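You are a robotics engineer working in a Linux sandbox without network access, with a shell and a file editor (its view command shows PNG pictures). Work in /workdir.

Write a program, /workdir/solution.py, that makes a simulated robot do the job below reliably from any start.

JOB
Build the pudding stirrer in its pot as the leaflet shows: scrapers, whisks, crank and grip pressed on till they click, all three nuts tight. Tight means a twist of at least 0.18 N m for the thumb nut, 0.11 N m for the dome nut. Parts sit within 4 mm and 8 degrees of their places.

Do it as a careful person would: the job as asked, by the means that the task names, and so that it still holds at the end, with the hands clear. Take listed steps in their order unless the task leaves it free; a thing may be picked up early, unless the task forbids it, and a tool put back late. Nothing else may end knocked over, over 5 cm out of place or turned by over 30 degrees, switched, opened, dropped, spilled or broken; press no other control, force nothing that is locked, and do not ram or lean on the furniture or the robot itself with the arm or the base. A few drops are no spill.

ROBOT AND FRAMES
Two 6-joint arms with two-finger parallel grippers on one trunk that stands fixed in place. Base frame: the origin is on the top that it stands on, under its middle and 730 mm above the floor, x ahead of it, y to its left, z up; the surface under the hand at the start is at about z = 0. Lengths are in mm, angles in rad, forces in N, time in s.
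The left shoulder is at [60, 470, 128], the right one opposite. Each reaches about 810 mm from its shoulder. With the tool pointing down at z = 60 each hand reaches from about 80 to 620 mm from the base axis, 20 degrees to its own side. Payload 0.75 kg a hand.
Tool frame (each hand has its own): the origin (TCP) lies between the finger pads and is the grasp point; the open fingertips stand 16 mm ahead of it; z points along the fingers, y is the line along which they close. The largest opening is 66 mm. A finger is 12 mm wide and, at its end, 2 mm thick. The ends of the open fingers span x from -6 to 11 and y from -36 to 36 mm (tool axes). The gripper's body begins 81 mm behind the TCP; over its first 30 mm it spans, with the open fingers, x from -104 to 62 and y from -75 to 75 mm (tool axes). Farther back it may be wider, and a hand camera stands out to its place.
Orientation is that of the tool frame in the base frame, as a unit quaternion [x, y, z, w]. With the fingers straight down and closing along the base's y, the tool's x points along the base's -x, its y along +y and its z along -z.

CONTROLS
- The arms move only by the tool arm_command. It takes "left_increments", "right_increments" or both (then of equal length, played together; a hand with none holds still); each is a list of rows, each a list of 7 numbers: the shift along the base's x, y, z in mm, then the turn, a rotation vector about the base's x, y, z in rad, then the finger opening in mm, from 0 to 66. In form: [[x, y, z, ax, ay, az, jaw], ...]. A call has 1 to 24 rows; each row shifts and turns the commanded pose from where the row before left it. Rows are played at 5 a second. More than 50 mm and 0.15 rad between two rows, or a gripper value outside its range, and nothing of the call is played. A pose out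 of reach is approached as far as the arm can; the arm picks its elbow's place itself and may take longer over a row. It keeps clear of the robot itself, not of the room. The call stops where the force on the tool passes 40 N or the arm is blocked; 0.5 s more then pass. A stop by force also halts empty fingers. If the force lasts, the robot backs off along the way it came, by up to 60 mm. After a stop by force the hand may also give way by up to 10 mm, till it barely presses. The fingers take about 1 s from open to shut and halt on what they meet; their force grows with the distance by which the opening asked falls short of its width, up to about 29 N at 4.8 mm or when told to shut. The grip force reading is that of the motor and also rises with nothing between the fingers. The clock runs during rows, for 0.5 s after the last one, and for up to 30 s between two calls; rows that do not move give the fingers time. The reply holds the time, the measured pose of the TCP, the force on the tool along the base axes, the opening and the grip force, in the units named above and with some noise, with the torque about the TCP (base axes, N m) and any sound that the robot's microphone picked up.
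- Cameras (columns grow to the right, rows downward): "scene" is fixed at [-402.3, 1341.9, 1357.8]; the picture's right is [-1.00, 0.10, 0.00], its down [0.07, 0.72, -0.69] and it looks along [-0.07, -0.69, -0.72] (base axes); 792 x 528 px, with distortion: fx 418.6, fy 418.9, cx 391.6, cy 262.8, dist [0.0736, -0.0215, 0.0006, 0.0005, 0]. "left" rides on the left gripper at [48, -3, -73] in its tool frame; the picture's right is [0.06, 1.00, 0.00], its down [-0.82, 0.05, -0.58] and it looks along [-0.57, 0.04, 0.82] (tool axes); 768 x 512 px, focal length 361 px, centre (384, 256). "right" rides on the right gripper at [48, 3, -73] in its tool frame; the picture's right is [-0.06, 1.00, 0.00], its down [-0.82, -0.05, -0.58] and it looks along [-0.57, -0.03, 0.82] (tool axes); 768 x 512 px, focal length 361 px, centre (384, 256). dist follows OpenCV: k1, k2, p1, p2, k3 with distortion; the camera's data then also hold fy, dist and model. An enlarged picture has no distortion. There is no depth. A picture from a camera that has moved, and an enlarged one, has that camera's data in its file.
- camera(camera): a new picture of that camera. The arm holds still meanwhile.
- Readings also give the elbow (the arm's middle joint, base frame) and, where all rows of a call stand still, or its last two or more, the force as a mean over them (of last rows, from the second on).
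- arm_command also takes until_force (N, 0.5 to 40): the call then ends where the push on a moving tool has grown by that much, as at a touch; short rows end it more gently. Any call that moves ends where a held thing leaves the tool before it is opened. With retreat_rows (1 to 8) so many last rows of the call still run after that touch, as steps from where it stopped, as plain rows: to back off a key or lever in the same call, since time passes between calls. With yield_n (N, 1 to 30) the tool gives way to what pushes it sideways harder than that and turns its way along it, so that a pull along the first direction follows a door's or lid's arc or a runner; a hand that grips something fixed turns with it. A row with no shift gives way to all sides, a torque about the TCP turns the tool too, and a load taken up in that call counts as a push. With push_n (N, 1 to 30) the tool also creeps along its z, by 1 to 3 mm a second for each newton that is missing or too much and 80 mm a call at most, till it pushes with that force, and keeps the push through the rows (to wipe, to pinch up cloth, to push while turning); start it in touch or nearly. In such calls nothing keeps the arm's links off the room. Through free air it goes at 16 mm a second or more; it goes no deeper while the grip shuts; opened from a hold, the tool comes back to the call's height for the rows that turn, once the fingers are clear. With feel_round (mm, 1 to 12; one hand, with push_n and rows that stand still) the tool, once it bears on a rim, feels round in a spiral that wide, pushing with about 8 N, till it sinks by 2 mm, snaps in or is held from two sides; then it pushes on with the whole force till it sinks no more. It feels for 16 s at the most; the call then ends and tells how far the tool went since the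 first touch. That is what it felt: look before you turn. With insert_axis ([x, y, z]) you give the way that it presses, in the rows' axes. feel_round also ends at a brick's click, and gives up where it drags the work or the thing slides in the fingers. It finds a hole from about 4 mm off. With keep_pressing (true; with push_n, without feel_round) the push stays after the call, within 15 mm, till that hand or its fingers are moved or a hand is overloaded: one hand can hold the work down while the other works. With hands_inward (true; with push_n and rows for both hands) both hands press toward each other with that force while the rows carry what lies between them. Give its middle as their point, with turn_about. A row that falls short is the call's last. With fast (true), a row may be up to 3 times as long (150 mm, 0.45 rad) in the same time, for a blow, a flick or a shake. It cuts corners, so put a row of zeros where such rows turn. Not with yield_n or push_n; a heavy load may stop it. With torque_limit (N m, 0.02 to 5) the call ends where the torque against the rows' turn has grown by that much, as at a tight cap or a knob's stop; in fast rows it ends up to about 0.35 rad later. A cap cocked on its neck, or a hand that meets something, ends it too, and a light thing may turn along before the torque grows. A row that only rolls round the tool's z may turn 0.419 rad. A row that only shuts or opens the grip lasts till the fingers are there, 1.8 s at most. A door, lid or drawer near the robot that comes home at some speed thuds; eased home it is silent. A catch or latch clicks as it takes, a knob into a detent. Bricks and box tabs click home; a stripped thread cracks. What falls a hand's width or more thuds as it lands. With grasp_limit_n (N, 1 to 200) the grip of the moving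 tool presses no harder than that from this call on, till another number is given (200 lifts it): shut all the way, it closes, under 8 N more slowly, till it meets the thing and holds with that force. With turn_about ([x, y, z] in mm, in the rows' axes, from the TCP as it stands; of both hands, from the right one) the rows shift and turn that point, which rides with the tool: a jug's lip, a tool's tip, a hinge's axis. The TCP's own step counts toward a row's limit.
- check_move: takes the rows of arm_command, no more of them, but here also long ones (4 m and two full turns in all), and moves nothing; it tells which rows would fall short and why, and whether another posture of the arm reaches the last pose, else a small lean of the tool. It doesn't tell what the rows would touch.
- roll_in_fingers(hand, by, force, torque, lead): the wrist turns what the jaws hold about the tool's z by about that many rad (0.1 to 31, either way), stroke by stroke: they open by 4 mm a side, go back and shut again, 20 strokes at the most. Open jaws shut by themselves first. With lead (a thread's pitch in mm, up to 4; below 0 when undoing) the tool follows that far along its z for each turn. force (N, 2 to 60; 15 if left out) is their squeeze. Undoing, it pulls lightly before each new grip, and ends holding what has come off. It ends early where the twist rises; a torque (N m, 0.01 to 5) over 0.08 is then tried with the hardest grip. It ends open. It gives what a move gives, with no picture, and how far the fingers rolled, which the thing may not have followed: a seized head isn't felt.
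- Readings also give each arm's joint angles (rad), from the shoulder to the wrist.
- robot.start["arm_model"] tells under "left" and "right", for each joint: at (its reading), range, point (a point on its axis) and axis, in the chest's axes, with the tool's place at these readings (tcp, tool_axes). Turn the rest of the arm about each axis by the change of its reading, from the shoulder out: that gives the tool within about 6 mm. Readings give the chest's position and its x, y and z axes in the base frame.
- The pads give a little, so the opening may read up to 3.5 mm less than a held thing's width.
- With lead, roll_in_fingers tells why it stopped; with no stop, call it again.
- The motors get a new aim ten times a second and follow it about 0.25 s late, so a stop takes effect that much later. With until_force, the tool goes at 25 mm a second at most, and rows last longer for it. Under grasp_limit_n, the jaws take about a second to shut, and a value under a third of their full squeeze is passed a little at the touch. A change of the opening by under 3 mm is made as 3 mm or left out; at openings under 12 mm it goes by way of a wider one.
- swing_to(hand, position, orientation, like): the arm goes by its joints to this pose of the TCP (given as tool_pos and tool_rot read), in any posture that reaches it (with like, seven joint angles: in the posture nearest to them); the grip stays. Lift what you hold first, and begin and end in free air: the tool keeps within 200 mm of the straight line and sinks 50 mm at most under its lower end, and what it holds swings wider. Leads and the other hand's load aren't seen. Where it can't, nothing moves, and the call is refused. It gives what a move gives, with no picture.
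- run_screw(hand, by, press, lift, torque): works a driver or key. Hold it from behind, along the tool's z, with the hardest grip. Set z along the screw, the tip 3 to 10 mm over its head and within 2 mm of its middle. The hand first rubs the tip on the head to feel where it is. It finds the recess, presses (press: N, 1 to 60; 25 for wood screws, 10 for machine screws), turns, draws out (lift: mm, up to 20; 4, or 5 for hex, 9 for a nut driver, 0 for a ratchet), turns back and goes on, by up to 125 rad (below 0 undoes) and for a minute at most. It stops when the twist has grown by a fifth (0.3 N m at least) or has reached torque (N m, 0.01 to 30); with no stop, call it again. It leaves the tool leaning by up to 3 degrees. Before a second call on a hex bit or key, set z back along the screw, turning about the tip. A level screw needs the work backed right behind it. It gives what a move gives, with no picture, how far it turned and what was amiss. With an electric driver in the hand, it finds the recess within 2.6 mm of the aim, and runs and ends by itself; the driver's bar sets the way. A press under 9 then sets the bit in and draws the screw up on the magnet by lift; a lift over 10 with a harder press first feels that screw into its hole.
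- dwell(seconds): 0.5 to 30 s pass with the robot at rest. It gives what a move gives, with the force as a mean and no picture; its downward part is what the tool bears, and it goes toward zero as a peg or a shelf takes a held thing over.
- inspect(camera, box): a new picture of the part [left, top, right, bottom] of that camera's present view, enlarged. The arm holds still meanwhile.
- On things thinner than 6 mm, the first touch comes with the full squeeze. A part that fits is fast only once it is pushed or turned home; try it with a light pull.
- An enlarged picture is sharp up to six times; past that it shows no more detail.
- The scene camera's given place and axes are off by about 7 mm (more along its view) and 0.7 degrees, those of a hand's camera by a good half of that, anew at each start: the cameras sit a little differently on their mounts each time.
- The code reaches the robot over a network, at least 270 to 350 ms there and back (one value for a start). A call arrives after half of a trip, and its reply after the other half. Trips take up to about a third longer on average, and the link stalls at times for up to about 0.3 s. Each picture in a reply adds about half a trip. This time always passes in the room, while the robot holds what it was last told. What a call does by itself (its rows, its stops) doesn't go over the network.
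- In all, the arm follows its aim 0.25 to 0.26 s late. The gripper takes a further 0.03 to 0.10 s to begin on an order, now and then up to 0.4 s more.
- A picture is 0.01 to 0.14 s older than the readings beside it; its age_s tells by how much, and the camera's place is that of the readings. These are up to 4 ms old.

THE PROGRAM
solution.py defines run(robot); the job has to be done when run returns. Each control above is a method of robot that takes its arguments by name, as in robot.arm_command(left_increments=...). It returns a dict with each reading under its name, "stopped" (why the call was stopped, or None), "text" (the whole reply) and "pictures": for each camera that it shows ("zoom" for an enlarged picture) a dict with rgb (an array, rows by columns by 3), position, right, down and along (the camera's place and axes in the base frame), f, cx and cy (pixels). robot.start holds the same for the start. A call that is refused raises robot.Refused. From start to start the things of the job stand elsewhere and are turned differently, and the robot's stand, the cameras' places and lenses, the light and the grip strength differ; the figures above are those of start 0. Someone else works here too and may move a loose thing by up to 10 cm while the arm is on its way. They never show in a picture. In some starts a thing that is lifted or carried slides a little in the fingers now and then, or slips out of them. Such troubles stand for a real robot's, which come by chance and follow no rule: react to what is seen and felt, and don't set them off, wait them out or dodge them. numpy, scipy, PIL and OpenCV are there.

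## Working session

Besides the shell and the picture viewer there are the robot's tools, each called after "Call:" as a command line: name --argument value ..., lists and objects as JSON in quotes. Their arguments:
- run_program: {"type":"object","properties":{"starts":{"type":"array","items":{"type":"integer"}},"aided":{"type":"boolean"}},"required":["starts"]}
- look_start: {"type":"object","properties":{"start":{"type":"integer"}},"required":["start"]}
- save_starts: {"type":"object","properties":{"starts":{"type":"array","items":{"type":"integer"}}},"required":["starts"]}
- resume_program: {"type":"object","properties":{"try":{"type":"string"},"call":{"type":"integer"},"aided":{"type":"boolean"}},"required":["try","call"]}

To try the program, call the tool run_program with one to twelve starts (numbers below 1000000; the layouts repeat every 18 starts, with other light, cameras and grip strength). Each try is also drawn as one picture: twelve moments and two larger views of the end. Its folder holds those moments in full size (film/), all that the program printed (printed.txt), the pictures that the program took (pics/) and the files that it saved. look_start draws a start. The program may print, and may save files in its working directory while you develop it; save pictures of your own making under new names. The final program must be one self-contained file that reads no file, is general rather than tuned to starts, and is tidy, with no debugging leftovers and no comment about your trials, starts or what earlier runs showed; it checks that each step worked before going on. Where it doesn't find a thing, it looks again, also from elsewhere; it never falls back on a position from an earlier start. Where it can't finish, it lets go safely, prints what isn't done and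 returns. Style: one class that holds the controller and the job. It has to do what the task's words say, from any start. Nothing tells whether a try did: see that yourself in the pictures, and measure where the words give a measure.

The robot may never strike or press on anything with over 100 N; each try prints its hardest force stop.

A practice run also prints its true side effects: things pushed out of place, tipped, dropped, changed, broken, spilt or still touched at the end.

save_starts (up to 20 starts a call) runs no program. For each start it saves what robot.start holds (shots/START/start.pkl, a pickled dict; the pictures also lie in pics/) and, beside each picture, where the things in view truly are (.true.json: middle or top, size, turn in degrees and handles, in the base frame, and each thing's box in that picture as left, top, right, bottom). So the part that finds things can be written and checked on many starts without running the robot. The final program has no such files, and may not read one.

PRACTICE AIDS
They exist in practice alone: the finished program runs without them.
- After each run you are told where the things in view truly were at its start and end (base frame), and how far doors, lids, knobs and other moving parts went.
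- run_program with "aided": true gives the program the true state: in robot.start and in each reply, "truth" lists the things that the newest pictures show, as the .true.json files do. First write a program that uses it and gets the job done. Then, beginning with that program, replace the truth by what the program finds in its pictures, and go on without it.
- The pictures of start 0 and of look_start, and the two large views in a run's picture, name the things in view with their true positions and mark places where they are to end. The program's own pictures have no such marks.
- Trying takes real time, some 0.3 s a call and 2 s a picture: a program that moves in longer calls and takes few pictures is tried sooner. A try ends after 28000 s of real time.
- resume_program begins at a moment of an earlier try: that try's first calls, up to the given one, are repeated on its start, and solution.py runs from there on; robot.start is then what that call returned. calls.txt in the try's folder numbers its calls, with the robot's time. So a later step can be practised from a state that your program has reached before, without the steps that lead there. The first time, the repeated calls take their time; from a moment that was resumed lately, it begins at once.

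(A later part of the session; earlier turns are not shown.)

Call:
run_program --starts '[5010,5011,5012,5013,5014,5015,5016,5017,5018,5019]'

```text
start 5010: the program ran to its end; ended at 2857 s after 1355 calls; force stops 0; side effects: none; picture: runs/060_start5010/film.png
truly, at the start (base frame, mm): stirring pot middle [389.0, -82.0, 52.0], turned -90.0 degrees; stirrer paddle middle [435.0, 190.0, 71.0], turned -45.0 degrees; half lid middle [411.0, -369.0, 22.0], turned 2.0 degrees; half lid middle [441.0, -508.0, 22.0], turned -147.0 degrees; wooden bridge middle [352.0, -287.0, 24.0], turned 2.0 degrees; shaft bush middle [320.0, -582.0, 11.0], turned 157.0 degrees; pot scraper middle [318.0, 350.0, 13.0], turned 90.0 degrees; whisk cage middle [330.0, 210.0, 41.0], turned -90.0 degrees; thumb nut middle [330.0, 130.0, 17.0], turned -90.0 degrees; pot scraper middle [230.0, 125.0, 17.0], turned -44.0 degrees; whisk cage middle [259.0, 285.0, 27.0], turned -24.0 degrees; thumb nut middle [259.0, 339.0, 17.0], turned 56.0 degrees; stirrer crank middle [286.0, -387.0, 27.0], turned -88.0 degrees; dome nut middle [187.0, -309.0, 15.0], turned 140.0 degrees; wooden grip middle [275.0, -548.0, 12.0], turned -60.0 degrees; paddle board middle [365.0, 210.0, 5.0], turned -90.0 degrees
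truly, at the end (base frame, mm): stirring pot middle [199.0, -13.0, 52.0], turned -86.0 degrees; stirrer paddle middle [200.0, -13.0, 66.0], turned -89.0 degrees; half lid middle [145.0, -18.0, 86.0], turned 95.0 degrees; half lid middle [252.0, -10.0, 86.0], turned -86.0 degrees; wooden bridge middle [198.0, -14.0, 86.0], turned 94.0 degrees; shaft bush middle [199.0, -13.0, 92.0], turned -99.0 degrees; thumb nut middle [206.0, -116.0, 99.0], turned 0.0 degrees; pot scraper middle [199.0, 47.0, 38.0], turned -89.0 degrees; thumb nut middle [192.0, 91.0, 99.0], turned 0.0 degrees; stirrer crank middle [201.0, -41.0, 119.0], turned -88.0 degrees; dome nut middle [200.0, -13.0, 127.0], turned -90.0 degrees; wooden grip middle [202.0, -72.0, 132.0], turned -115.0 degrees; bridge board middle [356.0, -386.0, 9.0], turned -88.0 degrees; paddle board middle [365.0, 210.0, 5.0], turned -90.0 degrees
   127 s  calibrated on 103 pairs of pictures to 0.33 px
   345 s  pot: done
   475 s  paddle: done
   590 s  scraper: done
   704 s  scraper: done
   829 s  whisk: done
   935 s  whisk: done
  1026 s  bridge: done
  1148 s  bush: done
  1549 s  thumb nut: done
  1938 s  thumb nut: done
  2051 s  lid: done
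  2135 s  lid: done
  2280 s  crank: done
  2645 s  dome nut: done
  2771 s  grip: done
  2848 s  crank's turn: done
  2857 s  the stirrer is built

start 5011: the program ran to its end; ended at 2950 s after 1370 calls; force stops 0; side effects: none; picture: runs/060_start5011/film.png
truly, at the start (base frame, mm): stirring pot middle [381.0, 106.0, 52.0], turned -88.0 degrees; stirrer paddle middle [435.0, 390.0, 71.0], turned -45.0 degrees; half lid middle [420.0, -174.0, 22.0], turned 0.0 degrees; half lid middle [420.0, -272.0, 22.0], turned 0.0 degrees; wooden bridge middle [365.0, -90.0, 24.0], turned 0.0 degrees; shaft bush middle [224.0, -322.0, 21.0], turned 170.0 degrees; pot scraper middle [167.0, 322.0, 7.0], turned -6.0 degrees; whisk cage middle [330.0, 410.0, 41.0], turned -90.0 degrees; thumb nut middle [330.0, 330.0, 17.0], turned -90.0 degrees; pot scraper middle [177.0, 253.0, 7.0], turned 102.0 degrees; whisk cage middle [261.0, 532.0, 27.0], turned -163.0 degrees; thumb nut middle [206.0, 565.0, 7.0], turned 172.0 degrees; stirrer crank middle [295.0, -188.0, 27.0], turned -90.0 degrees; dome nut middle [377.0, -371.0, 10.0], turned 58.0 degrees; wooden grip middle [161.0, -113.0, 12.0], turned -122.0 degrees; bridge board middle [365.0, -190.0, 9.0], turned -90.0 degrees
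truly, at the end (base frame, mm): stirring pot middle [172.0, 41.0, 52.0], turned -88.0 degrees; stirrer paddle middle [172.0, 41.0, 66.0], turned -89.0 degrees; half lid middle [118.0, 38.0, 86.0], turned 92.0 degrees; half lid middle [225.0, 43.0, 86.0], turned -88.0 degrees; wooden bridge middle [171.0, 41.0, 86.0], turned 92.0 degrees; shaft bush middle [172.0, 40.0, 92.0], turned -115.0 degrees; pot scraper middle [173.0, -19.0, 38.0], turned 91.0 degrees; whisk cage middle [218.0, 42.0, 41.0], turned -94.0 degrees; thumb nut middle [168.0, 145.0, 99.0], turned 166.0 degrees; pot scraper middle [171.0, 101.0, 38.0], turned -88.0 degrees; whisk cage middle [126.0, 40.0, 41.0], turned 40.0 degrees; thumb nut middle [175.0, -63.0, 99.0], turned -145.0 degrees; stirrer crank middle [173.0, 13.0, 119.0], turned -88.0 degrees; dome nut middle [172.0, 41.0, 127.0], turned 78.0 degrees; wooden grip middle [174.0, -18.0, 132.0], turned -102.0 degrees; paddle board middle [365.0, 410.0, 5.0], turned -90.0 degrees
   124 s  calibrated on 103 pairs of pictures to 0.36 px
   350 s  pot: done
   475 s  paddle: done
   580 s  scraper: done
   700 s  scraper: done
   824 s  whisk: done
   920 s  whisk: done
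  1020 s  bridge: done
  1158 s  bush: done
  1534 s  thumb nut: done
  1973 s  thumb nut: done
  2114 s  lid: done
  2217 s  lid: done
  2362 s  crank: done
  2749 s  dome nut: done
  2866 s  grip: done
  2942 s  crank's turn: done
  2950 s  the stirrer is built

start 5012: the program ran to its end; ended at 2861 s after 1421 calls; force stops 0; side effects: none; picture: runs/060_start5012/film.png
truly, at the start (base frame, mm): stirring pot middle [395.0, -81.0, 52.0], turned -85.0 degrees; stirrer paddle middle [435.0, 190.0, 71.0], turned -45.0 degrees; half lid middle [420.0, -374.0, 22.0], turned 0.0 degrees; half lid middle [515.0, -477.0, 22.0], turned 16.0 degrees; wooden bridge middle [365.0, -290.0, 24.0], turned 0.0 degrees; shaft bush middle [327.0, -583.0, 11.0], turned -72.0 degrees; pot scraper middle [324.0, 369.0, 7.0], turned 109.0 degrees; whisk cage middle [281.0, 269.0, 27.0], turned -60.0 degrees; thumb nut middle [330.0, 130.0, 17.0], turned -90.0 degrees; pot scraper middle [271.0, 158.0, 17.0], turned -24.0 degrees; whisk cage middle [173.0, 327.0, 17.0], turned -150.0 degrees; thumb nut middle [194.0, 97.0, 7.0], turned -167.0 degrees; stirrer crank middle [295.0, -388.0, 27.0], turned -90.0 degrees; dome nut middle [183.0, -503.0, 10.0], turned 148.0 degrees; wooden grip middle [240.0, -501.0, 22.0], turned -112.0 degrees; paddle board middle [365.0, 210.0, 5.0], turned -90.0 degrees
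truly, at the end (base frame, mm): stirring pot middle [198.0, -9.0, 52.0], turned -81.0 degrees; stirrer paddle middle [200.0, -9.0, 66.0], turned -83.0 degrees; half lid middle [250.0, -2.0, 86.0], turned -82.0 degrees; half lid middle [147.0, -17.0, 86.0], turned 99.0 degrees; wooden bridge middle [198.0, -10.0, 86.0], turned 99.0 degrees; shaft bush middle [199.0, -10.0, 92.0], turned 83.0 degrees; pot scraper middle [193.0, 50.0, 38.0], turned -86.0 degrees; whisk cage middle [245.0, -4.0, 41.0], turned 95.0 degrees; thumb nut middle [182.0, 94.0, 99.0], turned -136.0 degrees; pot scraper middle [207.0, -69.0, 38.0], turned 96.0 degrees; whisk cage middle [154.0, -14.0, 41.0], turned -176.0 degrees; thumb nut middle [214.0, -112.0, 99.0], turned -161.0 degrees; stirrer crank middle [203.0, -37.0, 119.0], turned -83.0 degrees; dome nut middle [200.0, -9.0, 127.0], turned 145.0 degrees; wooden grip middle [207.0, -68.0, 132.0], turned -30.0 degrees; bridge board middle [365.0, -390.0, 9.0], turned -90.0 degrees
   117 s  calibrated on 103 pairs of pictures to 0.29 px
   333 s  pot: done
   466 s  paddle: done
   570 s  scraper: done
   678 s  scraper: done
   840 s  whisk: done
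   965 s  whisk: done
  1063 s  bridge: done
  1178 s  bush: done
  1573 s  thumb nut: done
  1978 s  thumb nut: done
  2099 s  lid: done
  2183 s  lid: done
  2305 s  crank: done
  2661 s  dome nut: done
  2779 s  grip: done
  2857 s  crank's turn: done
  2861 s  the stirrer is built

start 5013: the program ran to its end; ended at 4394 s after 2047 calls; force stops 1, the hardest at 40 N; side effects: none; picture: runs/060_start5013/film.png
truly, at the start (base frame, mm): stirring pot middle [404.0, 7.0, 52.0], turned -90.0 degrees; stirrer paddle middle [435.0, 290.0, 71.0], turned -45.0 degrees; half lid middle [420.0, -274.0, 22.0], turned 0.0 degrees; half lid middle [507.0, -418.0, 22.0], turned -150.0 degrees; wooden bridge middle [365.0, -190.0, 24.0], turned 0.0 degrees; shaft bush middle [167.0, -397.0, 11.0], turned 96.0 degrees; pot scraper middle [232.0, 476.0, 7.0], turned 12.0 degrees; whisk cage middle [330.0, 310.0, 41.0], turned -90.0 degrees; thumb nut middle [330.0, 230.0, 17.0], turned -90.0 degrees; pot scraper middle [248.0, 273.0, 17.0], turned 80.0 degrees; thumb nut middle [192.0, 246.0, 7.0], turned 66.0 degrees; stirrer crank middle [295.0, -288.0, 27.0], turned -90.0 degrees; dome nut middle [244.0, -416.0, 20.0], turned 102.0 degrees; wooden grip middle [249.0, -245.0, 23.0], turned -27.0 degrees; bridge board middle [365.0, -290.0, 9.0], turned -90.0 degrees; paddle board middle [365.0, 310.0, 5.0], turned -90.0 degrees
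truly, at the end (base frame, mm): stirring pot middle [331.0, 183.0, 61.0], turned -109.0 degrees; stirrer paddle middle [333.0, 184.0, 76.0], turned -111.0 degrees; half lid middle [420.0, -274.0, 22.0], turned 0.0 degrees; half lid middle [507.0, -418.0, 22.0], turned -150.0 degrees; wooden bridge middle [332.0, 184.0, 96.0], turned 71.0 degrees; pot scraper middle [355.0, 240.0, 48.0], turned -110.0 degrees; whisk cage middle [376.0, 168.0, 51.0], turned 87.0 degrees; pot scraper middle [311.0, 129.0, 48.0], turned 69.0 degrees; thumb nut middle [192.0, 246.0, 7.0], turned 66.0 degrees; stirrer crank middle [295.0, -288.0, 27.0], turned -90.0 degrees; dome nut middle [244.0, -416.0, 20.0], turned 102.0 degrees; wooden grip middle [246.0, -251.0, 22.0], turned -109.0 degrees; bridge board middle [365.0, -290.0, 9.0], turned -90.0 degrees; paddle board middle [365.0, 312.0, 5.0], turned -90.0 degrees
truly, parts that move: window handle turns from 0 (shut) to 90 (open) degrees: 0 at the start, 0 to 0 on the way, 0 at the end
   118 s  calibrated on 103 pairs of pictures to 0.56 px
   281 s  pot: done
   408 s  paddle: done
   512 s  scraper: done
   636 s  scraper: done
   754 s  whisk: done
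   844 s  whisk: done
   940 s  bridge: done
  1032 s  bush: done
  1168 s  the thumb nut does not sit right
  1256 s  stopped in row 3 (left hand): the force on the tool passed its limit at 40 N (the readings are from after the stop); the commanded pose is now the measured one
  1259 s  the thumb nut has slipped out of the fingers
  2067 s  the thumb nut is nowhere to be seen
  2506 s  the thumb nut is nowhere to be seen
  2971 s  the thumb nut is nowhere to be seen
  3454 s  the thumb nut is nowhere to be seen
  3908 s  the thumb nut is nowhere to be seen
  4387 s  the thumb nut is nowhere to be seen
  4394 s  it went wrong too often
  4394 s  not done: thumb nut, thumb nut, lid, lid, crank, dome nut, grip, crank's turn

start 5014: the program ran to its end; ended at 2954 s after 1372 calls; force stops 0; side effects: none; picture: runs/060_start5014/film.png
truly, at the start (base frame, mm): stirring pot middle [365.0, -35.0, 52.0], turned -90.0 degrees; stirrer paddle middle [435.0, 240.0, 71.0], turned -45.0 degrees; half lid middle [420.0, -324.0, 22.0], turned 0.0 degrees; half lid middle [420.0, -422.0, 22.0], turned 0.0 degrees; wooden bridge middle [365.0, -240.0, 24.0], turned 0.0 degrees; shaft bush middle [216.0, -454.0, 21.0], turned 47.0 degrees; pot scraper middle [168.0, 180.0, 7.0], turned -149.0 degrees; whisk cage middle [281.0, 281.0, 27.0], turned -144.0 degrees; thumb nut middle [330.0, 180.0, 17.0], turned -90.0 degrees; pot scraper middle [256.0, 409.0, 13.0], turned 16.0 degrees; whisk cage middle [200.0, 408.0, 17.0], turned 179.0 degrees; thumb nut middle [276.0, 215.0, 17.0], turned 69.0 degrees; stirrer crank middle [295.0, -338.0, 27.0], turned -90.0 degrees; dome nut middle [173.0, -262.0, 10.0], turned -117.0 degrees; wooden grip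 middle [346.0, -528.0, 12.0], turned 168.0 degrees; paddle board middle [365.0, 260.0, 5.0], turned -90.0 degrees
truly, at the end (base frame, mm): stirring pot middle [202.0, -13.0, 52.0], turned -88.0 degrees; stirrer paddle middle [201.0, -13.0, 66.0], turned -89.0 degrees; half lid middle [254.0, -12.0, 86.0], turned -88.0 degrees; half lid middle [149.0, -16.0, 86.0], turned 92.0 degrees; wooden bridge middle [201.0, -14.0, 86.0], turned 92.0 degrees; shaft bush middle [201.0, -13.0, 92.0], turned 167.0 degrees; whisk cage middle [247.0, -12.0, 41.0], turned 129.0 degrees; thumb nut middle [198.0, 91.0, 99.0], turned -130.0 degrees; pot scraper middle [202.0, -73.0, 38.0], turned 91.0 degrees; thumb nut middle [206.0, -117.0, 99.0], turned -152.0 degrees; stirrer crank middle [202.0, -41.0, 119.0], turned -89.0 degrees; dome nut middle [201.0, -13.0, 127.0], turned -4.0 degrees; wooden grip middle [203.0, -72.0, 132.0], turned -122.0 degrees; bridge board middle [365.0, -340.0, 9.0], turned -90.0 degrees; paddle board middle [365.0, 260.0, 5.0], turned -90.0 degrees
   125 s  calibrated on 103 pairs of pictures to 0.31 px
   436 s  pot: done
   543 s  paddle: done
   743 s  scraper: done
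   858 s  scraper: done
  1012 s  whisk: done
  1120 s  whisk: done
  1207 s  bridge: done
  1306 s  bush: done
  1671 s  thumb nut: done
  2084 s  thumb nut: done
  2191 s  lid: done
  2266 s  lid: done
  2389 s  crank: done
  2803 s  dome nut: done
  2915 s  grip: done
  2949 s  crank's turn: done
  2953 s  the stirrer is built

start 5015: the program ran to its end; ended at 2920 s after 1389 calls; force stops 0; side effects: none; picture: runs/060_start5015/film.png
truly, at the start (base frame, mm): stirring pot middle [365.0, -85.0, 52.0], turned -90.0 degrees; stirrer paddle middle [435.0, 190.0, 71.0], turned -45.0 degrees; half lid middle [409.0, -374.0, 22.0], turned 1.0 degrees; half lid middle [364.0, -560.0, 20.0], turned 62.0 degrees; wooden bridge middle [353.0, -291.0, 24.0], turned 1.0 degrees; shaft bush middle [218.0, -562.0, 15.0], turned 17.0 degrees; pot scraper middle [183.0, 329.0, 12.0], turned -99.0 degrees; whisk cage middle [330.0, 210.0, 41.0], turned -90.0 degrees; thumb nut middle [330.0, 130.0, 17.0], turned -90.0 degrees; pot scraper middle [334.0, 359.0, 13.0], turned -33.0 degrees; whisk cage middle [265.0, 140.0, 27.0], turned 44.0 degrees; thumb nut middle [187.0, 46.0, 7.0], turned -89.0 degrees; stirrer crank middle [284.0, -389.0, 27.0], turned -89.0 degrees; dome nut middle [185.0, -317.0, 10.0], turned -153.0 degrees; wooden grip middle [217.0, -483.0, 22.0], turned 7.0 degrees; paddle board middle [365.0, 210.0, 5.0], turned -90.0 degrees
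truly, at the end (base frame, mm): stirring pot middle [181.0, -1.0, 52.0], turned -87.0 degrees; stirrer paddle middle [181.0, -1.0, 66.0], turned -88.0 degrees; half lid middle [127.0, -4.0, 86.0], turned 94.0 degrees; half lid middle [233.0, 1.0, 86.0], turned -86.0 degrees; wooden bridge middle [180.0, -2.0, 86.0], turned 93.0 degrees; shaft bush middle [181.0, -2.0, 92.0], turned -172.0 degrees; pot scraper middle [179.0, 59.0, 38.0], turned -88.0 degrees; whisk cage middle [135.0, -3.0, 41.0], turned -52.0 degrees; thumb nut middle [174.0, 103.0, 99.0], turned -90.0 degrees; whisk cage middle [227.0, 0.0, 41.0], turned -5.0 degrees; thumb nut middle [187.0, -105.0, 99.0], turned -162.0 degrees; stirrer crank middle [182.0, -29.0, 119.0], turned -88.0 degrees; dome nut middle [181.0, -1.0, 127.0], turned -73.0 degrees; wooden grip middle [183.0, -60.0, 132.0], turned -77.0 degrees; bridge board middle [354.0, -390.0, 9.0], turned -90.0 degrees; paddle board middle [365.0, 210.0, 5.0], turned -90.0 degrees
   114 s  calibrated on 103 pairs of pictures to 0.35 px
   380 s  pot: done
   496 s  paddle: done
   618 s  scraper: done
   709 s  the scraper has been moved
   843 s  scraper: done
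   974 s  whisk: done
  1065 s  whisk: done
  1162 s  bridge: done
  1310 s  bush: done
  1664 s  thumb nut: done
  2033 s  thumb nut: done
  2149 s  lid: done
  2260 s  lid: done
  2389 s  crank: done
  2716 s  dome nut: done
  2832 s  grip: done
  2910 s  crank's turn: done
  2919 s  the stirrer is built

start 5016: the program ran to its end; ended at 2841 s after 1341 calls; force stops 0; side effects: none; picture: runs/060_start5016/film.png
truly, at the start (base frame, mm): stirring pot middle [376.0, 5.0, 52.0], turned -91.0 degrees; stirrer paddle middle [426.0, 291.0, 71.0], turned -45.0 degrees; half lid middle [420.0, -274.0, 22.0], turned 0.0 degrees; half lid middle [499.0, -424.0, 22.0], turned 89.0 degrees; wooden bridge middle [365.0, -190.0, 24.0], turned 0.0 degrees; shaft bush middle [188.0, -203.0, 11.0], turned -34.0 degrees; pot scraper middle [485.0, 126.0, 7.0], turned 103.0 degrees; whisk cage middle [320.0, 310.0, 41.0], turned -90.0 degrees; thumb nut middle [321.0, 230.0, 17.0], turned -90.0 degrees; pot scraper middle [148.0, 160.0, 7.0], turned 118.0 degrees; whisk cage middle [292.0, 541.0, 17.0], turned -84.0 degrees; thumb nut middle [192.0, 197.0, 13.0], turned -116.0 degrees; stirrer crank middle [295.0, -288.0, 27.0], turned -90.0 degrees; dome nut middle [404.0, -474.0, 10.0], turned -133.0 degrees; wooden grip middle [236.0, -420.0, 23.0], turned -1.0 degrees; bridge board middle [365.0, -290.0, 9.0], turned -90.0 degrees
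truly, at the end (base frame, mm): stirring pot middle [224.0, -11.0, 52.0], turned -93.0 degrees; stirrer paddle middle [225.0, -12.0, 66.0], turned -94.0 degrees; half lid middle [278.0, -15.0, 86.0], turned -94.0 degrees; half lid middle [171.0, -9.0, 86.0], turned 86.0 degrees; wooden bridge middle [224.0, -12.0, 86.0], turned 86.0 degrees; shaft bush middle [225.0, -12.0, 92.0], turned -14.0 degrees; pot scraper middle [229.0, 48.0, 38.0], turned -94.0 degrees; whisk cage middle [271.0, -15.0, 41.0], turned 101.0 degrees; thumb nut middle [231.0, 92.0, 99.0], turned -121.0 degrees; pot scraper middle [221.0, -72.0, 38.0], turned -94.0 degrees; whisk cage middle [179.0, -9.0, 41.0], turned 104.0 degrees; thumb nut middle [218.0, -115.0, 99.0], turned -12.0 degrees; stirrer crank middle [223.0, -40.0, 119.0], turned -94.0 degrees; dome nut middle [225.0, -12.0, 127.0], turned -54.0 degrees; wooden grip middle [221.0, -71.0, 132.0], turned 9.0 degrees; paddle board middle [355.0, 311.0, 5.0], turned -90.0 degrees
   131 s  calibrated on 103 pairs of pictures to 0.27 px
   315 s  pot: done
   433 s  paddle: done
   548 s  scraper: done
   662 s  scraper: done
   774 s  whisk: done
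   873 s  whisk: done
   972 s  bridge: done
  1066 s  bush: done
  1462 s  thumb nut: done
  1876 s  thumb nut: done
  1990 s  lid: done
  2088 s  lid: done
  2214 s  crank: done
  2610 s  dome nut: done
  2756 s  grip: done
  2836 s  crank's turn: done
  2841 s  the stirrer is built

start 5017: the program ran to its end; ended at 3125 s after 1447 calls; force stops 0; side effects: none; picture: runs/060_start5017/film.png
truly, at the start (base frame, mm): stirring pot middle [405.0, 112.0, 52.0], turned -89.0 degrees; stirrer paddle middle [435.0, 390.0, 71.0], turned -45.0 degrees; half lid middle [420.0, -174.0, 22.0], turned 0.0 degrees; half lid middle [424.0, -314.0, 22.0], turned -101.0 degrees; wooden bridge middle [365.0, -90.0, 24.0], turned 0.0 degrees; pot scraper middle [243.0, 357.0, 17.0], turned -104.0 degrees; whisk cage middle [330.0, 410.0, 41.0], turned -90.0 degrees; thumb nut middle [330.0, 330.0, 17.0], turned -90.0 degrees; pot scraper middle [228.0, 300.0, 17.0], turned -114.0 degrees; whisk cage middle [272.0, 534.0, 27.0], turned 132.0 degrees; thumb nut middle [152.0, 289.0, 7.0], turned -172.0 degrees; stirrer crank middle [295.0, -188.0, 27.0], turned -90.0 degrees; dome nut middle [223.0, -298.0, 20.0], turned 80.0 degrees; wooden grip middle [347.0, -269.0, 22.0], turned 51.0 degrees; paddle board middle [365.0, 410.0, 5.0], turned -90.0 degrees; bridge board middle [365.0, -190.0, 9.0], turned -90.0 degrees
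truly, at the end (base frame, mm): stirring pot middle [172.0, 25.0, 52.0], turned -92.0 degrees; stirrer paddle middle [173.0, 25.0, 66.0], turned -91.0 degrees; half lid middle [224.0, 22.0, 86.0], turned -92.0 degrees; half lid middle [119.0, 28.0, 86.0], turned 88.0 degrees; wooden bridge middle [171.0, 25.0, 86.0], turned 88.0 degrees; shaft bush middle [172.0, 25.0, 92.0], turned 147.0 degrees; pot scraper middle [172.0, -35.0, 38.0], turned -91.0 degrees; whisk cage middle [219.0, 25.0, 41.0], turned -62.0 degrees; thumb nut middle [175.0, 129.0, 99.0], turned -176.0 degrees; thumb nut middle [169.0, -79.0, 99.0], turned -158.0 degrees; stirrer crank middle [173.0, -3.0, 119.0], turned -91.0 degrees; dome nut middle [173.0, 25.0, 127.0], turned 113.0 degrees; wooden grip middle [172.0, -34.0, 132.0], turned -158.0 degrees; paddle board middle [365.0, 410.0, 5.0], turned -90.0 degrees; bridge board middle [365.0, -190.0, 9.0], turned -90.0 degrees
   127 s  calibrated on 103 pairs of pictures to 0.30 px
   343 s  pot: done
   440 s  paddle: done
   533 s  the scraper has been moved
   740 s  scraper: done
   876 s  scraper: done
  1020 s  whisk: done
  1115 s  whisk: done
  1210 s  bridge: done
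  1335 s  bush: done
  1677 s  thumb nut: done
  2093 s  thumb nut: done
  2238 s  lid: done
  2353 s  lid: done
  2483 s  crank: done
  2885 s  dome nut: done
  3013 s  grip: done
  3116 s  crank's turn: done
  3124 s  the stirrer is built

start 5018: the program ran to its end; ended at 2969 s after 1402 calls; force stops 0; side effects: none; picture: runs/060_start5018/film.png
truly, at the start (base frame, mm): stirring pot middle [365.0, 115.0, 52.0], turned -90.0 degrees; stirrer paddle middle [427.0, 387.0, 71.0], turned -46.0 degrees; half lid middle [409.0, -190.0, 22.0], turned -177.0 degrees; half lid middle [263.0, -383.0, 19.0], turned 93.0 degrees; wooden bridge middle [357.0, -106.0, 24.0], turned 2.0 degrees; shaft bush middle [380.0, -358.0, 11.0], turned -79.0 degrees; pot scraper middle [149.0, 334.0, 7.0], turned -92.0 degrees; whisk cage middle [323.0, 408.0, 41.0], turned -91.0 degrees; thumb nut middle [322.0, 328.0, 17.0], turned -91.0 degrees; pot scraper middle [157.0, 287.0, 7.0], turned 21.0 degrees; whisk cage middle [256.0, 427.0, 27.0], turned -12.0 degrees; stirrer crank middle [290.0, -207.0, 27.0], turned -88.0 degrees; dome nut middle [331.0, -362.0, 10.0], turned 74.0 degrees; wooden grip middle [145.0, -96.0, 12.0], turned -149.0 degrees; bridge board middle [360.0, -206.0, 9.0], turned -88.0 degrees; paddle board middle [358.0, 407.0, 5.0], turned -91.0 degrees
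truly, at the end (base frame, mm): stirring pot middle [165.0, 18.0, 52.0], turned -91.0 degrees; stirrer paddle middle [166.0, 16.0, 66.0], turned -92.0 degrees; half lid middle [111.0, 19.0, 86.0], turned 89.0 degrees; half lid middle [217.0, 18.0, 86.0], turned -91.0 degrees; wooden bridge middle [164.0, 17.0, 86.0], turned 89.0 degrees; shaft bush middle [165.0, 17.0, 92.0], turned 6.0 degrees; pot scraper middle [168.0, 76.0, 38.0], turned 87.0 degrees; thumb nut middle [166.0, 122.0, 99.0], turned -150.0 degrees; whisk cage middle [212.0, 14.0, 41.0], turned -15.0 degrees; thumb nut middle [164.0, -86.0, 99.0], turned -95.0 degrees; stirrer crank middle [165.0, -12.0, 119.0], turned -92.0 degrees; dome nut middle [166.0, 16.0, 127.0], turned 36.0 degrees; wooden grip middle [164.0, -43.0, 132.0], turned -47.0 degrees; paddle board middle [358.0, 407.0, 5.0], turned -91.0 degrees; bridge board middle [360.0, -206.0, 9.0], turned -88.0 degrees
   126 s  calibrated on 103 pairs of pictures to 0.29 px
   378 s  pot: done
   457 s  paddle: done
   568 s  scraper: done
   685 s  scraper: done
   804 s  whisk: done
   898 s  whisk: done
  1000 s  bridge: done
  1117 s  bush: done
  1456 s  thumb nut: done
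  1831 s  thumb nut: done
  1974 s  lid: done
  2073 s  lid: done
  2123 s  the crank has slipped out of the fingers
  2351 s  crank: done
  2751 s  dome nut: done
  2865 s  grip: done
  2964 s  crank's turn: done
  2968 s  the stirrer is built

start 5019: the program ran to its end; ended at 2946 s after 1374 calls; force stops 0; side effects: none; picture: runs/060_start5019/film.png
truly, at the start (base frame, mm): stirring pot middle [365.0, 115.0, 52.0], turned -90.0 degrees; stirrer paddle middle [435.0, 390.0, 71.0], turned -45.0 degrees; half lid middle [411.0, -175.0, 22.0], turned 4.0 degrees; half lid middle [481.0, -262.0, 22.0], turned 12.0 degrees; wooden bridge middle [350.0, -94.0, 24.0], turned 4.0 degrees; pot scraper middle [262.0, 582.0, 7.0], turned -13.0 degrees; whisk cage middle [330.0, 410.0, 41.0], turned -90.0 degrees; thumb nut middle [295.0, 320.0, 17.0], turned 17.0 degrees; pot scraper middle [242.0, 411.0, 17.0], turned 178.0 degrees; whisk cage middle [312.0, 567.0, 17.0], turned -14.0 degrees; thumb nut middle [268.0, 504.0, 17.0], turned -163.0 degrees; stirrer crank middle [287.0, -197.0, 27.0], turned -86.0 degrees; dome nut middle [484.0, -3.0, 10.0], turned -37.0 degrees; wooden grip middle [390.0, -358.0, 12.0], turned -45.0 degrees; bridge board middle [357.0, -194.0, 9.0], turned -86.0 degrees; paddle board middle [365.0, 410.0, 5.0], turned -90.0 degrees
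truly, at the end (base frame, mm): stirring pot middle [206.0, 32.0, 52.0], turned -89.0 degrees; stirrer paddle middle [207.0, 33.0, 66.0], turned -87.0 degrees; half lid middle [153.0, 32.0, 86.0], turned 91.0 degrees; half lid middle [258.0, 34.0, 86.0], turned -89.0 degrees; wooden bridge middle [205.0, 33.0, 86.0], turned 91.0 degrees; shaft bush middle [206.0, 33.0, 92.0], turned -104.0 degrees; thumb nut middle [204.0, 136.0, 99.0], turned -104.0 degrees; pot scraper middle [209.0, -27.0, 38.0], turned -87.0 degrees; thumb nut middle [208.0, -72.0, 99.0], turned -128.0 degrees; stirrer crank middle [208.0, 5.0, 119.0], turned -88.0 degrees; dome nut middle [207.0, 33.0, 127.0], turned -43.0 degrees; wooden grip middle [209.0, -26.0, 132.0], turned 137.0 degrees; paddle board middle [365.0, 410.0, 5.0], turned -90.0 degrees; bridge board middle [357.0, -194.0, 9.0], turned -86.0 degrees
   125 s  calibrated on 103 pairs of pictures to 0.44 px
   292 s  pot: done
   392 s  paddle: done
   522 s  scraper: done
   590 s  the scraper has slipped out of the fingers
   719 s  scraper: done
   833 s  whisk: done
   911 s  whisk: done
   959 s  the right hand finds no free way to [208.  37. 166.]
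  1047 s  bridge: done
  1190 s  bush: done
  1236 s  the thumb nut has slipped out of the fingers
  1586 s  thumb nut: done
  1970 s  thumb nut: done
  2115 s  lid: done
  2229 s  lid: done
  2362 s  crank: done
  2748 s  dome nut: done
  2864 s  grip: done
  2937 s  crank's turn: done
  2946 s  the stirrer is built
```

```bash
cd /workdir && ls runs | tail -15 && cat runs/060_start5013/printed.txt | head -40 && cmp solution.py dev/final_b.py && wc -l solution.py && cat src/70_assembly*
```

```text
058_start5009
059_start5000
059_start5005
059_start5008
059_start5009
060_start5010
060_start5011
060_start5012
060_start5013
060_start5014
060_start5015
060_start5016
060_start5017
060_start5018
060_start5019
   118 s  calibrated on 103 pairs of pictures to 0.56 px
   281 s  pot: done
   408 s  paddle: done
   512 s  scraper: done
   636 s  scraper: done
   754 s  whisk: done
   844 s  whisk: done
   940 s  bridge: done
  1032 s  bush: done
  1168 s  the thumb nut does not sit right
  1256 s  stopped in row 3 (left hand): the force on the tool passed its limit at 40 N (the readings are from after the stop); the commanded pose is now the measured one
  1259 s  the thumb nut has slipped out of the fingers
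  2067 s  the thumb nut is nowhere to be seen
  2506 s  the thumb nut is nowhere to be seen
  2971 s  the thumb nut is nowhere to be seen
  3454 s  the thumb nut is nowhere to be seen
  3908 s  the thumb nut is nowhere to be seen
  4387 s  the thumb nut is nowhere to be seen
  4394 s  it went wrong too often
  4394 s  not done: thumb nut, thumb nut, lid, lid, crank, dome nut, grip, crank's turn
2405 solution.py

    # ------------------------------------------------------------ putting parts on

    def way_down(self, hand):
        """Straight down, in the axes in which the robot takes its orders."""
        arm = self.arms[hand]
        motion = np.linalg.solve(jacobian(arm.side, arm.joints + arm.offset), np.r_[-Z @ arm.base[:3, :3], 0, 0, 0])
        return unit(jacobian(arm.side, arm.joints)[:3] @ motion)

    def feel_home(self, hand, seat, force):
        """Feel round for the hole, then push; tells how far over its seat the part is then.

        Where the feeling runs out of time, it leaves the command far from the tool, so that is set anew.
        """
        if self.order(hand, [np.zeros(6)] * 6, push_n=force, feel_round=3.0, insert_axis=self.way_down(hand).tolist()):
            arm = self.arms[hand]
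            here = (np.array(self.reply[hand + name]).tolist() for name in ("_tool_pos", "_tool_rot", "_joint angles"))
            self.take_readings(self.robot.swing_to(hand=hand, **dict(zip(("position", "orientation", "like"), here))))
            arm.lead, arm.axis = np.zeros(6), read_tool(arm, arm.joints)[:3, 2]
        return self.gap(hand, seat)

    def push(self, hand):
        """Bear straight down on what the hand touches, harder and harder till it clicks, and ease off again."""
        arm, count = self.arms[hand], 0
        bend = -jacobian(arm.side, arm.joints + arm.offset)[2] / JOINT_STIFFNESS
        row = 2.5 * jacobian(arm.side, arm.joints) @ bend
        while not self.clicked and arm.force[2] < 31 and count < 24:
            self.order(hand, [row] * 2)
            count += 2
        self.order(hand, [-2 * row] * (count // 2))

    def hover(self, hand, job, seat):
        """Carry the held part to just over where it meets its seat, and measure it there."""
        arm = self.arms[hand]
        sizes, above = KINDS[arm.held.kind], seat @ shift(z=KINDS[arm.held.kind].entry + 4)
        self.arrive(hand, job.guide, shift(z=sizes.clear) @ seat @ inverse(arm.hold))
        self.measure_held(hand)
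        if sizes.clear > sizes.entry + 20:
            self.move(hand, shift(z=12) @ above @ inverse(arm.hold), step=8)
        for _ in range(3):
            self.settle(hand, above @ inverse(arm.hold), arm.hold[:3, 3], across=0.6, tries=8)
            if self.measure_held(hand, known=True) < 0.8:
                break

    def slide_on(self, hand, job, seat, loose=2.5):
        """Let the held part down onto its seat; where it catches, feel for the way in."""
        self.hover(hand, job, seat)
        self.slide_down(hand, seat, loose)

    def slide_down(self, hand, seat, loose):
        if self.lower(hand, seat) > loose and self.feel_home(hand, seat, 8) > loose + 1:
            raise Trouble(f"the {self.arms[hand].held.kind} does not go down onto its seat")

    def stand_in_pot(self, hand, job, seat):
        """Let the held paddle down into the pot, and centre it once more just over the bottom."""
        self.hover(hand, job, seat)
        self.lower(hand, shift(z=18) @ seat, 0.0)
        self.measure_held(hand, known=True)
        hold = self.arms[hand].hold
        self.settle(hand, shift(z=4) @ seat @ inverse(hold), hold[:3, 3], across=0.6)
        self.lower(hand, seat)

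    def clip_on(self, hand, job, seat):
        """Push the held part onto its peg, where it should click."""
        arm = self.arms[hand]
        entered = KINDS[arm.held.kind].entry - 8
        self.hover(hand, job, seat)
        if self.lower(hand, seat) > entered:
            self.feel_home(hand, seat, 25)
        if not self.clicked:
            if self.gap(hand, seat) > entered or norm((self.tool(hand) @ arm.hold - seat)[:2, 3]) > 5:
                raise Trouble(f"the {arm.held.kind} has missed its peg")
            self.push(hand)

    def thread_on(self, hand, job, seat):
        """Set the held nut on the start of its thread."""
        self.slide_on(hand, job, seat, KINDS[self.arms[hand].held.kind].entry - 2.5)

    def centre_shaft(self, hand, job, seat):
        """Put the held bush over the shaft where that stands, and draw it to the hole in the bridge."""
        over_shaft = shift(*(apply(self.the("paddle").place, (0, 0, 120)) - seat[:3, 3])[:2]) @ seat
        self.hover(hand, job, over_shaft)
        self.slide_down(hand, shift(z=22) @ over_shaft, 2.5)
        if self.gap(hand, seat) > 12:
            self.settle(hand, shift(z=15) @ seat @ inverse(self.arms[hand].hold), tries=2)
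        self.slide_down(hand, seat, 2.5)

    def lay_on_rim(self, hand, job, seat):
        """Lay the held lid on the pot. Let go of on the bridge's edge, it would tip in, so it is looked at first."""
        self.hover(hand, job, seat)
        if 2.5 < self.lower(hand, seat) < 8:
            self.feel_home(hand, seat, 8)
        self.measure_held(hand, known=True)
        if not self.sits_right(self.arms[hand].held, seat, 4.5):
            raise Trouble("the lid does not go down onto the rim")

    def sits_right(self, part, seat, loose):
        """Whether a part is on a seat, or at most so far over it, by the poses last measured."""
        off = inverse(seat) @ part.place
        twist = abs(heading(off[:3, 0])) if KINDS[part.kind].symmetry else 0.0
        return (norm(off[:2, 3]) < 3.6 and -1 - loose < off[2, 3] < loose and twist < 0.12
                and angle_between(off[:3, 2], Z) < (0.07 if loose < 4 else 0.2))

    def check_seat(self, part, job, seat):
        """See that a part sits on its seat; where it seems not to, its base may have been moved along with it."""
        aim, found = job.base.place @ seat, self.measure(part)
        if found and norm((part.place - aim)[:2, 3]) < 1.5 and self.sits_right(part, aim, job.loose):
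            return
        self.locate(job.guide)
        before, aim = aim, job.base.place @ seat
        if not found:
            part.place = shift(*(aim - before)[:2, 3]) @ part.place
        if not found or not self.sits_right(part, aim, job.loose):
            self.locate(part)
            if not self.sits_right(part, aim, job.loose):
                raise Trouble(f"the {part.kind} does not sit right")

    def put_on(self, part, job):
        """Fetch a part, put it on a seat and see that it sits there."""
        self.locate(job.guide)
        hand, seat = self.fetch(part, job)
        self.clicked = False
        job.method(hand, job, job.base.place @ seat)
        self.let_go(hand)
        if self.clicked:
            part.place = job.base.place @ seat
        else:
            self.check_seat(part, job, seat)
        part.base, part.seat = job.base, seat
        self.put(part, part.place)

    def press_home(self, part):
        """Press a part down with the fingertips till it clicks, unless it has done so."""
        if self.clicked:
            return
        self.locate(part)
        height, opening = (HUB, 15.0) if part.kind == "crank" else (BODIES[part.kind].high[2], 2.0)
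        top = apply(part.place, (0, 0, height))
        hand, tool = self.easiest_of([tool_pose(top, yaw, lean) @ pose(-TIP) for yaw in YAWS for lean in (0, 0.15)],
                                     opening, self.obstacles(part))
        self.park(OTHER[hand])
        self.arms[hand].jaw = opening
        self.arrive(hand, part, tool @ shift(z=-45))
        self.move(hand, shift(z=16) @ tool, step=12)
        self.settle(hand, shift(z=4) @ tool, TIP, across=0.7, tries=8)
        self.move(hand, shift(z=-3) @ tool, step=2, until_force=6)
        self.push(hand)
        self.let_go(hand, 0)
        if not self.clicked:
            raise Trouble(f"the {part.kind} has not clicked")

    # ------------------------------------------------------------ nuts

    def twist(self, hand):
        """The torque that the wrist turns a nut on with, its own friction included."""
        return -self.arms[hand].axis @ self.reply[hand + "_ft_torque"]

    def roll(self, hand, angle, step=0.14, sink=0.0, **options):
        """Turn the wrist alone, clockwise from above, while the hand sinks; tells whether nothing stopped it."""
        count = int(abs(angle) / step) + 1
        row = np.r_[sink * self.way_down(hand), angle * self.arms[hand].axis] / count
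        return self.order(hand, [row] * count, **options)

    def wind(self, hand, wound):
        """Turn the free wrist to an angle. A wobble on the way shows how far the commanded axis was mistaken."""
        arm = self.arms[hand]
        angle = arm.side * arm.joints[5] - wound
        for part in [angle / 2] * 2 if abs(angle) > 4 else [angle]:
            before, rolled = read_tool(arm, arm.joints)[:3, 2], turn(part * arm.axis)[:3, :3]
            self.roll(hand, part, 0.35, fast=True)
            if abs(part) > 1.5:
                wobble = read_tool(arm, arm.joints)[:3, 2] - before
                arm.axis = unit(arm.axis + rolled @ np.linalg.lstsq(rolled - np.eye(3), wobble, rcond=0.1)[0])

    def regrip(self, hand, nut, wound, aside=0.0):
        """Open the fingers round a nut, wind the wrist back, see where the nut is and take it."""
        arm, body = self.arms[hand], BODIES[nut.kind]
        self.set_jaw(hand, KINDS[nut.kind].width + 14)
        if (self.tool(hand) - nut.place)[2, 3] < TIP[2] + 2:
            self.move(hand, shift(z=4) @ self.tool(hand))
        self.wind(hand, wound)
        view = self.close_up(hand, body, nut.place)
        place, score = fit_shape(body, pose(nut.place[:3, 3]), [view], self.neighbours(nut), 3.0, THREADED)
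        if score < LIKELY:
            raise Trouble(f"the {nut.kind} is not where it should be")
        self.put(nut, place)
        tool = self.tool(hand)
        upright = swing(tool[:3, 2], -Z) @ pose(rotation=tool[:3, :3])
        goal = pose(place[:3, 3]) @ upright @ shift(-aside, 0, -NUT_DEPTH)
        if norm((goal - tool)[:3, 3]) > 1.8 or norm(rotation_between(tool, goal)) > 0.025:
            self.settle(hand, goal, PAD, 0.8, 0.8, 4)
            self.slacken(hand)
        self.set_jaw(hand, 0.0)
        if abs(arm.width + PAD_GIVE - KINDS[nut.kind].width) > 4:
            raise Trouble(f"the fingers have not got hold of the {nut.kind}")

    def pull_tight(self, hand, nut, torque):
        """Turn a nut on in small steps; tells whether it has taken this torque beyond the wrist's friction."""
        self.regrip(hand, nut, 2.0, 4.0)
        twists = [0.0, 0.0]
        while (len(twists) < 32 and min(twists[-2:]) < 1.65 * torque + WRIST_FRICTION
               and self.roll(hand, 0.03, torque_limit=0.3)):
            twists.append(self.twist(hand))
        return sorted(twists)[-2] > torque + WRIST_FRICTION

    def tighten(self, hand, nut, seat, torque):
        """Run a nut down its thread, stroke by stroke, and pull it tight.

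        Till the thread has caught, the nut would rise with the hand, so that bears down a little.
        """
        arm = self.arms[hand]
        tool = tool_pose(nut.place[:3, 3] + NUT_DEPTH * Z, heading((nut.place - arm.base)[:3, 3]))
        arm.jaw = KINDS[nut.kind].width + 14
        self.travel(hand, shift(z=40) @ tool, alone=False)
        self.move(hand, shift(z=25) @ tool, step=12)
        self.slacken(hand)
        self.wind(hand, -2.7)
        pulls = 0
        for stroke in range(24):
            self.regrip(hand, nut, 2.7)
            gap, height = (nut.place - nut.base.place @ seat)[2, 3], self.tool(hand)[2, 3]
            if stroke == 0 and gap > 4:
                self.roll(hand, 0.0, sink=2.0)
            stopped = not self.roll(hand, 5.4, 0.14 if gap > 2.5 else 0.06, 0.9, torque_limit=0.1)
            risen = self.tool(hand)[2, 3] - height
            if risen > 1.2 and gap > 4:
                self.move(hand, shift(z=-risen - 1) @ self.tool(hand), step=1, until_force=8)
                self.slacken(hand)
            if gap < 2.5 and (stopped or gap < 0):
                if self.pull_tight(hand, nut, torque):
                    return self.let_go(hand, 14)
                pulls += 1
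            if pulls == 4:
                break
        raise Trouble(f"the {nut.kind} does not get tight")

    def tighten_thumb_nut(self, nut):
        self.locate(nut.base)
        self.locate(nut)
        hand = min(HANDS, key=lambda each: self.distance(each, nut.place[:3, 3]))
        self.park(OTHER[hand])
        self.tighten(hand, nut, shift(z=RIM + 12), THUMB_NUT_TWIST)

    def tighten_dome_nut(self, nut):
        """The shaft would turn with the nut, so one hand holds the crank's pin meanwhile."""
        crank, options = nut.base, []
        self.locate(crank)
        self.locate(nut)
        pin, over_nut = apply(crank.place, (CRANK_PIN, 0, 25)), tool_pose(nut.place[:3, 3] + (NUT_DEPTH - 7) * Z, 0)
        for hand, yaw, lean in product(HANDS, YAWS, (1.0, 1.2, 1.4)):
            tool = tool_pose(pin, yaw, lean) @ pose(-PAD)
            turning = tool_pose(over_nut[:3, 3], heading((over_nut - self.arms[OTHER[hand]].base)[:3, 3]))
            options.append((self.effort(hand, tool, tool @ shift(z=-45))
                            + self.effort(OTHER[hand], turning, shift(z=40) @ turning), hand, tool))
        best = self.easiest(options, 26, self.obstacles(crank) + self.supports + [(ROLLING_HAND, over_nut)])
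        if best is None:
            raise Trouble("no hand can hold the crank")
        _, hand, tool = best
        self.park(OTHER[hand])
        self.arms[hand].jaw = 26
        self.arrive(hand, crank, tool @ shift(z=-45))
        self.close_in(hand, tool)
        if not 4 < self.arms[hand].width < 10:
            raise Trouble("the fingers have not got hold of the crank's pin")
        self.tighten(OTHER[hand], nut, shift(z=HUB), DOME_NUT_TWIST)
        self.let_go(hand, 18)
        self.park(hand)

    def square_crank(self, pot, crank, grip):
        """Turn the crank by its grip till it lies along the bridge."""
        for _ in range(6):
            self.locate(pot)
            self.locate(crank)
            error = wrap(heading(pot.place[:3, 0]) - heading(crank.place[:3, 0]))
            if abs(error) < 0.05:
                return
            error = np.clip(error + 0.01 * np.sign(error), -0.7, 0.7)
            tools = [grip.place @ grasp for pitch in PITCHES[:3] for grasp in holds("grip", "top", pitch)]
            hand, tool = self.easiest_of(tools, 45, self.obstacles(grip, crank))
            arc = [about(crank.place[:3, 3], turn(share * error * Z)) for share in np.arange(1, 7) / 6]
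            self.park(OTHER[hand])
            self.arms[hand].jaw = 45
            self.arrive(hand, crank, tool @ shift(z=-45))
            self.close_in(hand, tool)
            tool = self.tool(hand)
            self.move(hand, *[motion @ tool for motion in arc], step=4, rest=2)
            for _ in range(3):
                if norm((arc[-1] @ tool - self.tool(hand))[:2, 3]) > 1:
                    self.move(hand, arc[-1] @ tool, step=2, rest=2)
            before, after = (heading(apply(each, PAD) - crank.place[:3, 3]) for each in (tool, self.tool(hand)))
            self.put(crank, crank.place @ turn((after - before) * Z))
            self.let_go(hand, 16)
        raise Trouble("the crank does not lie along the bridge")
```

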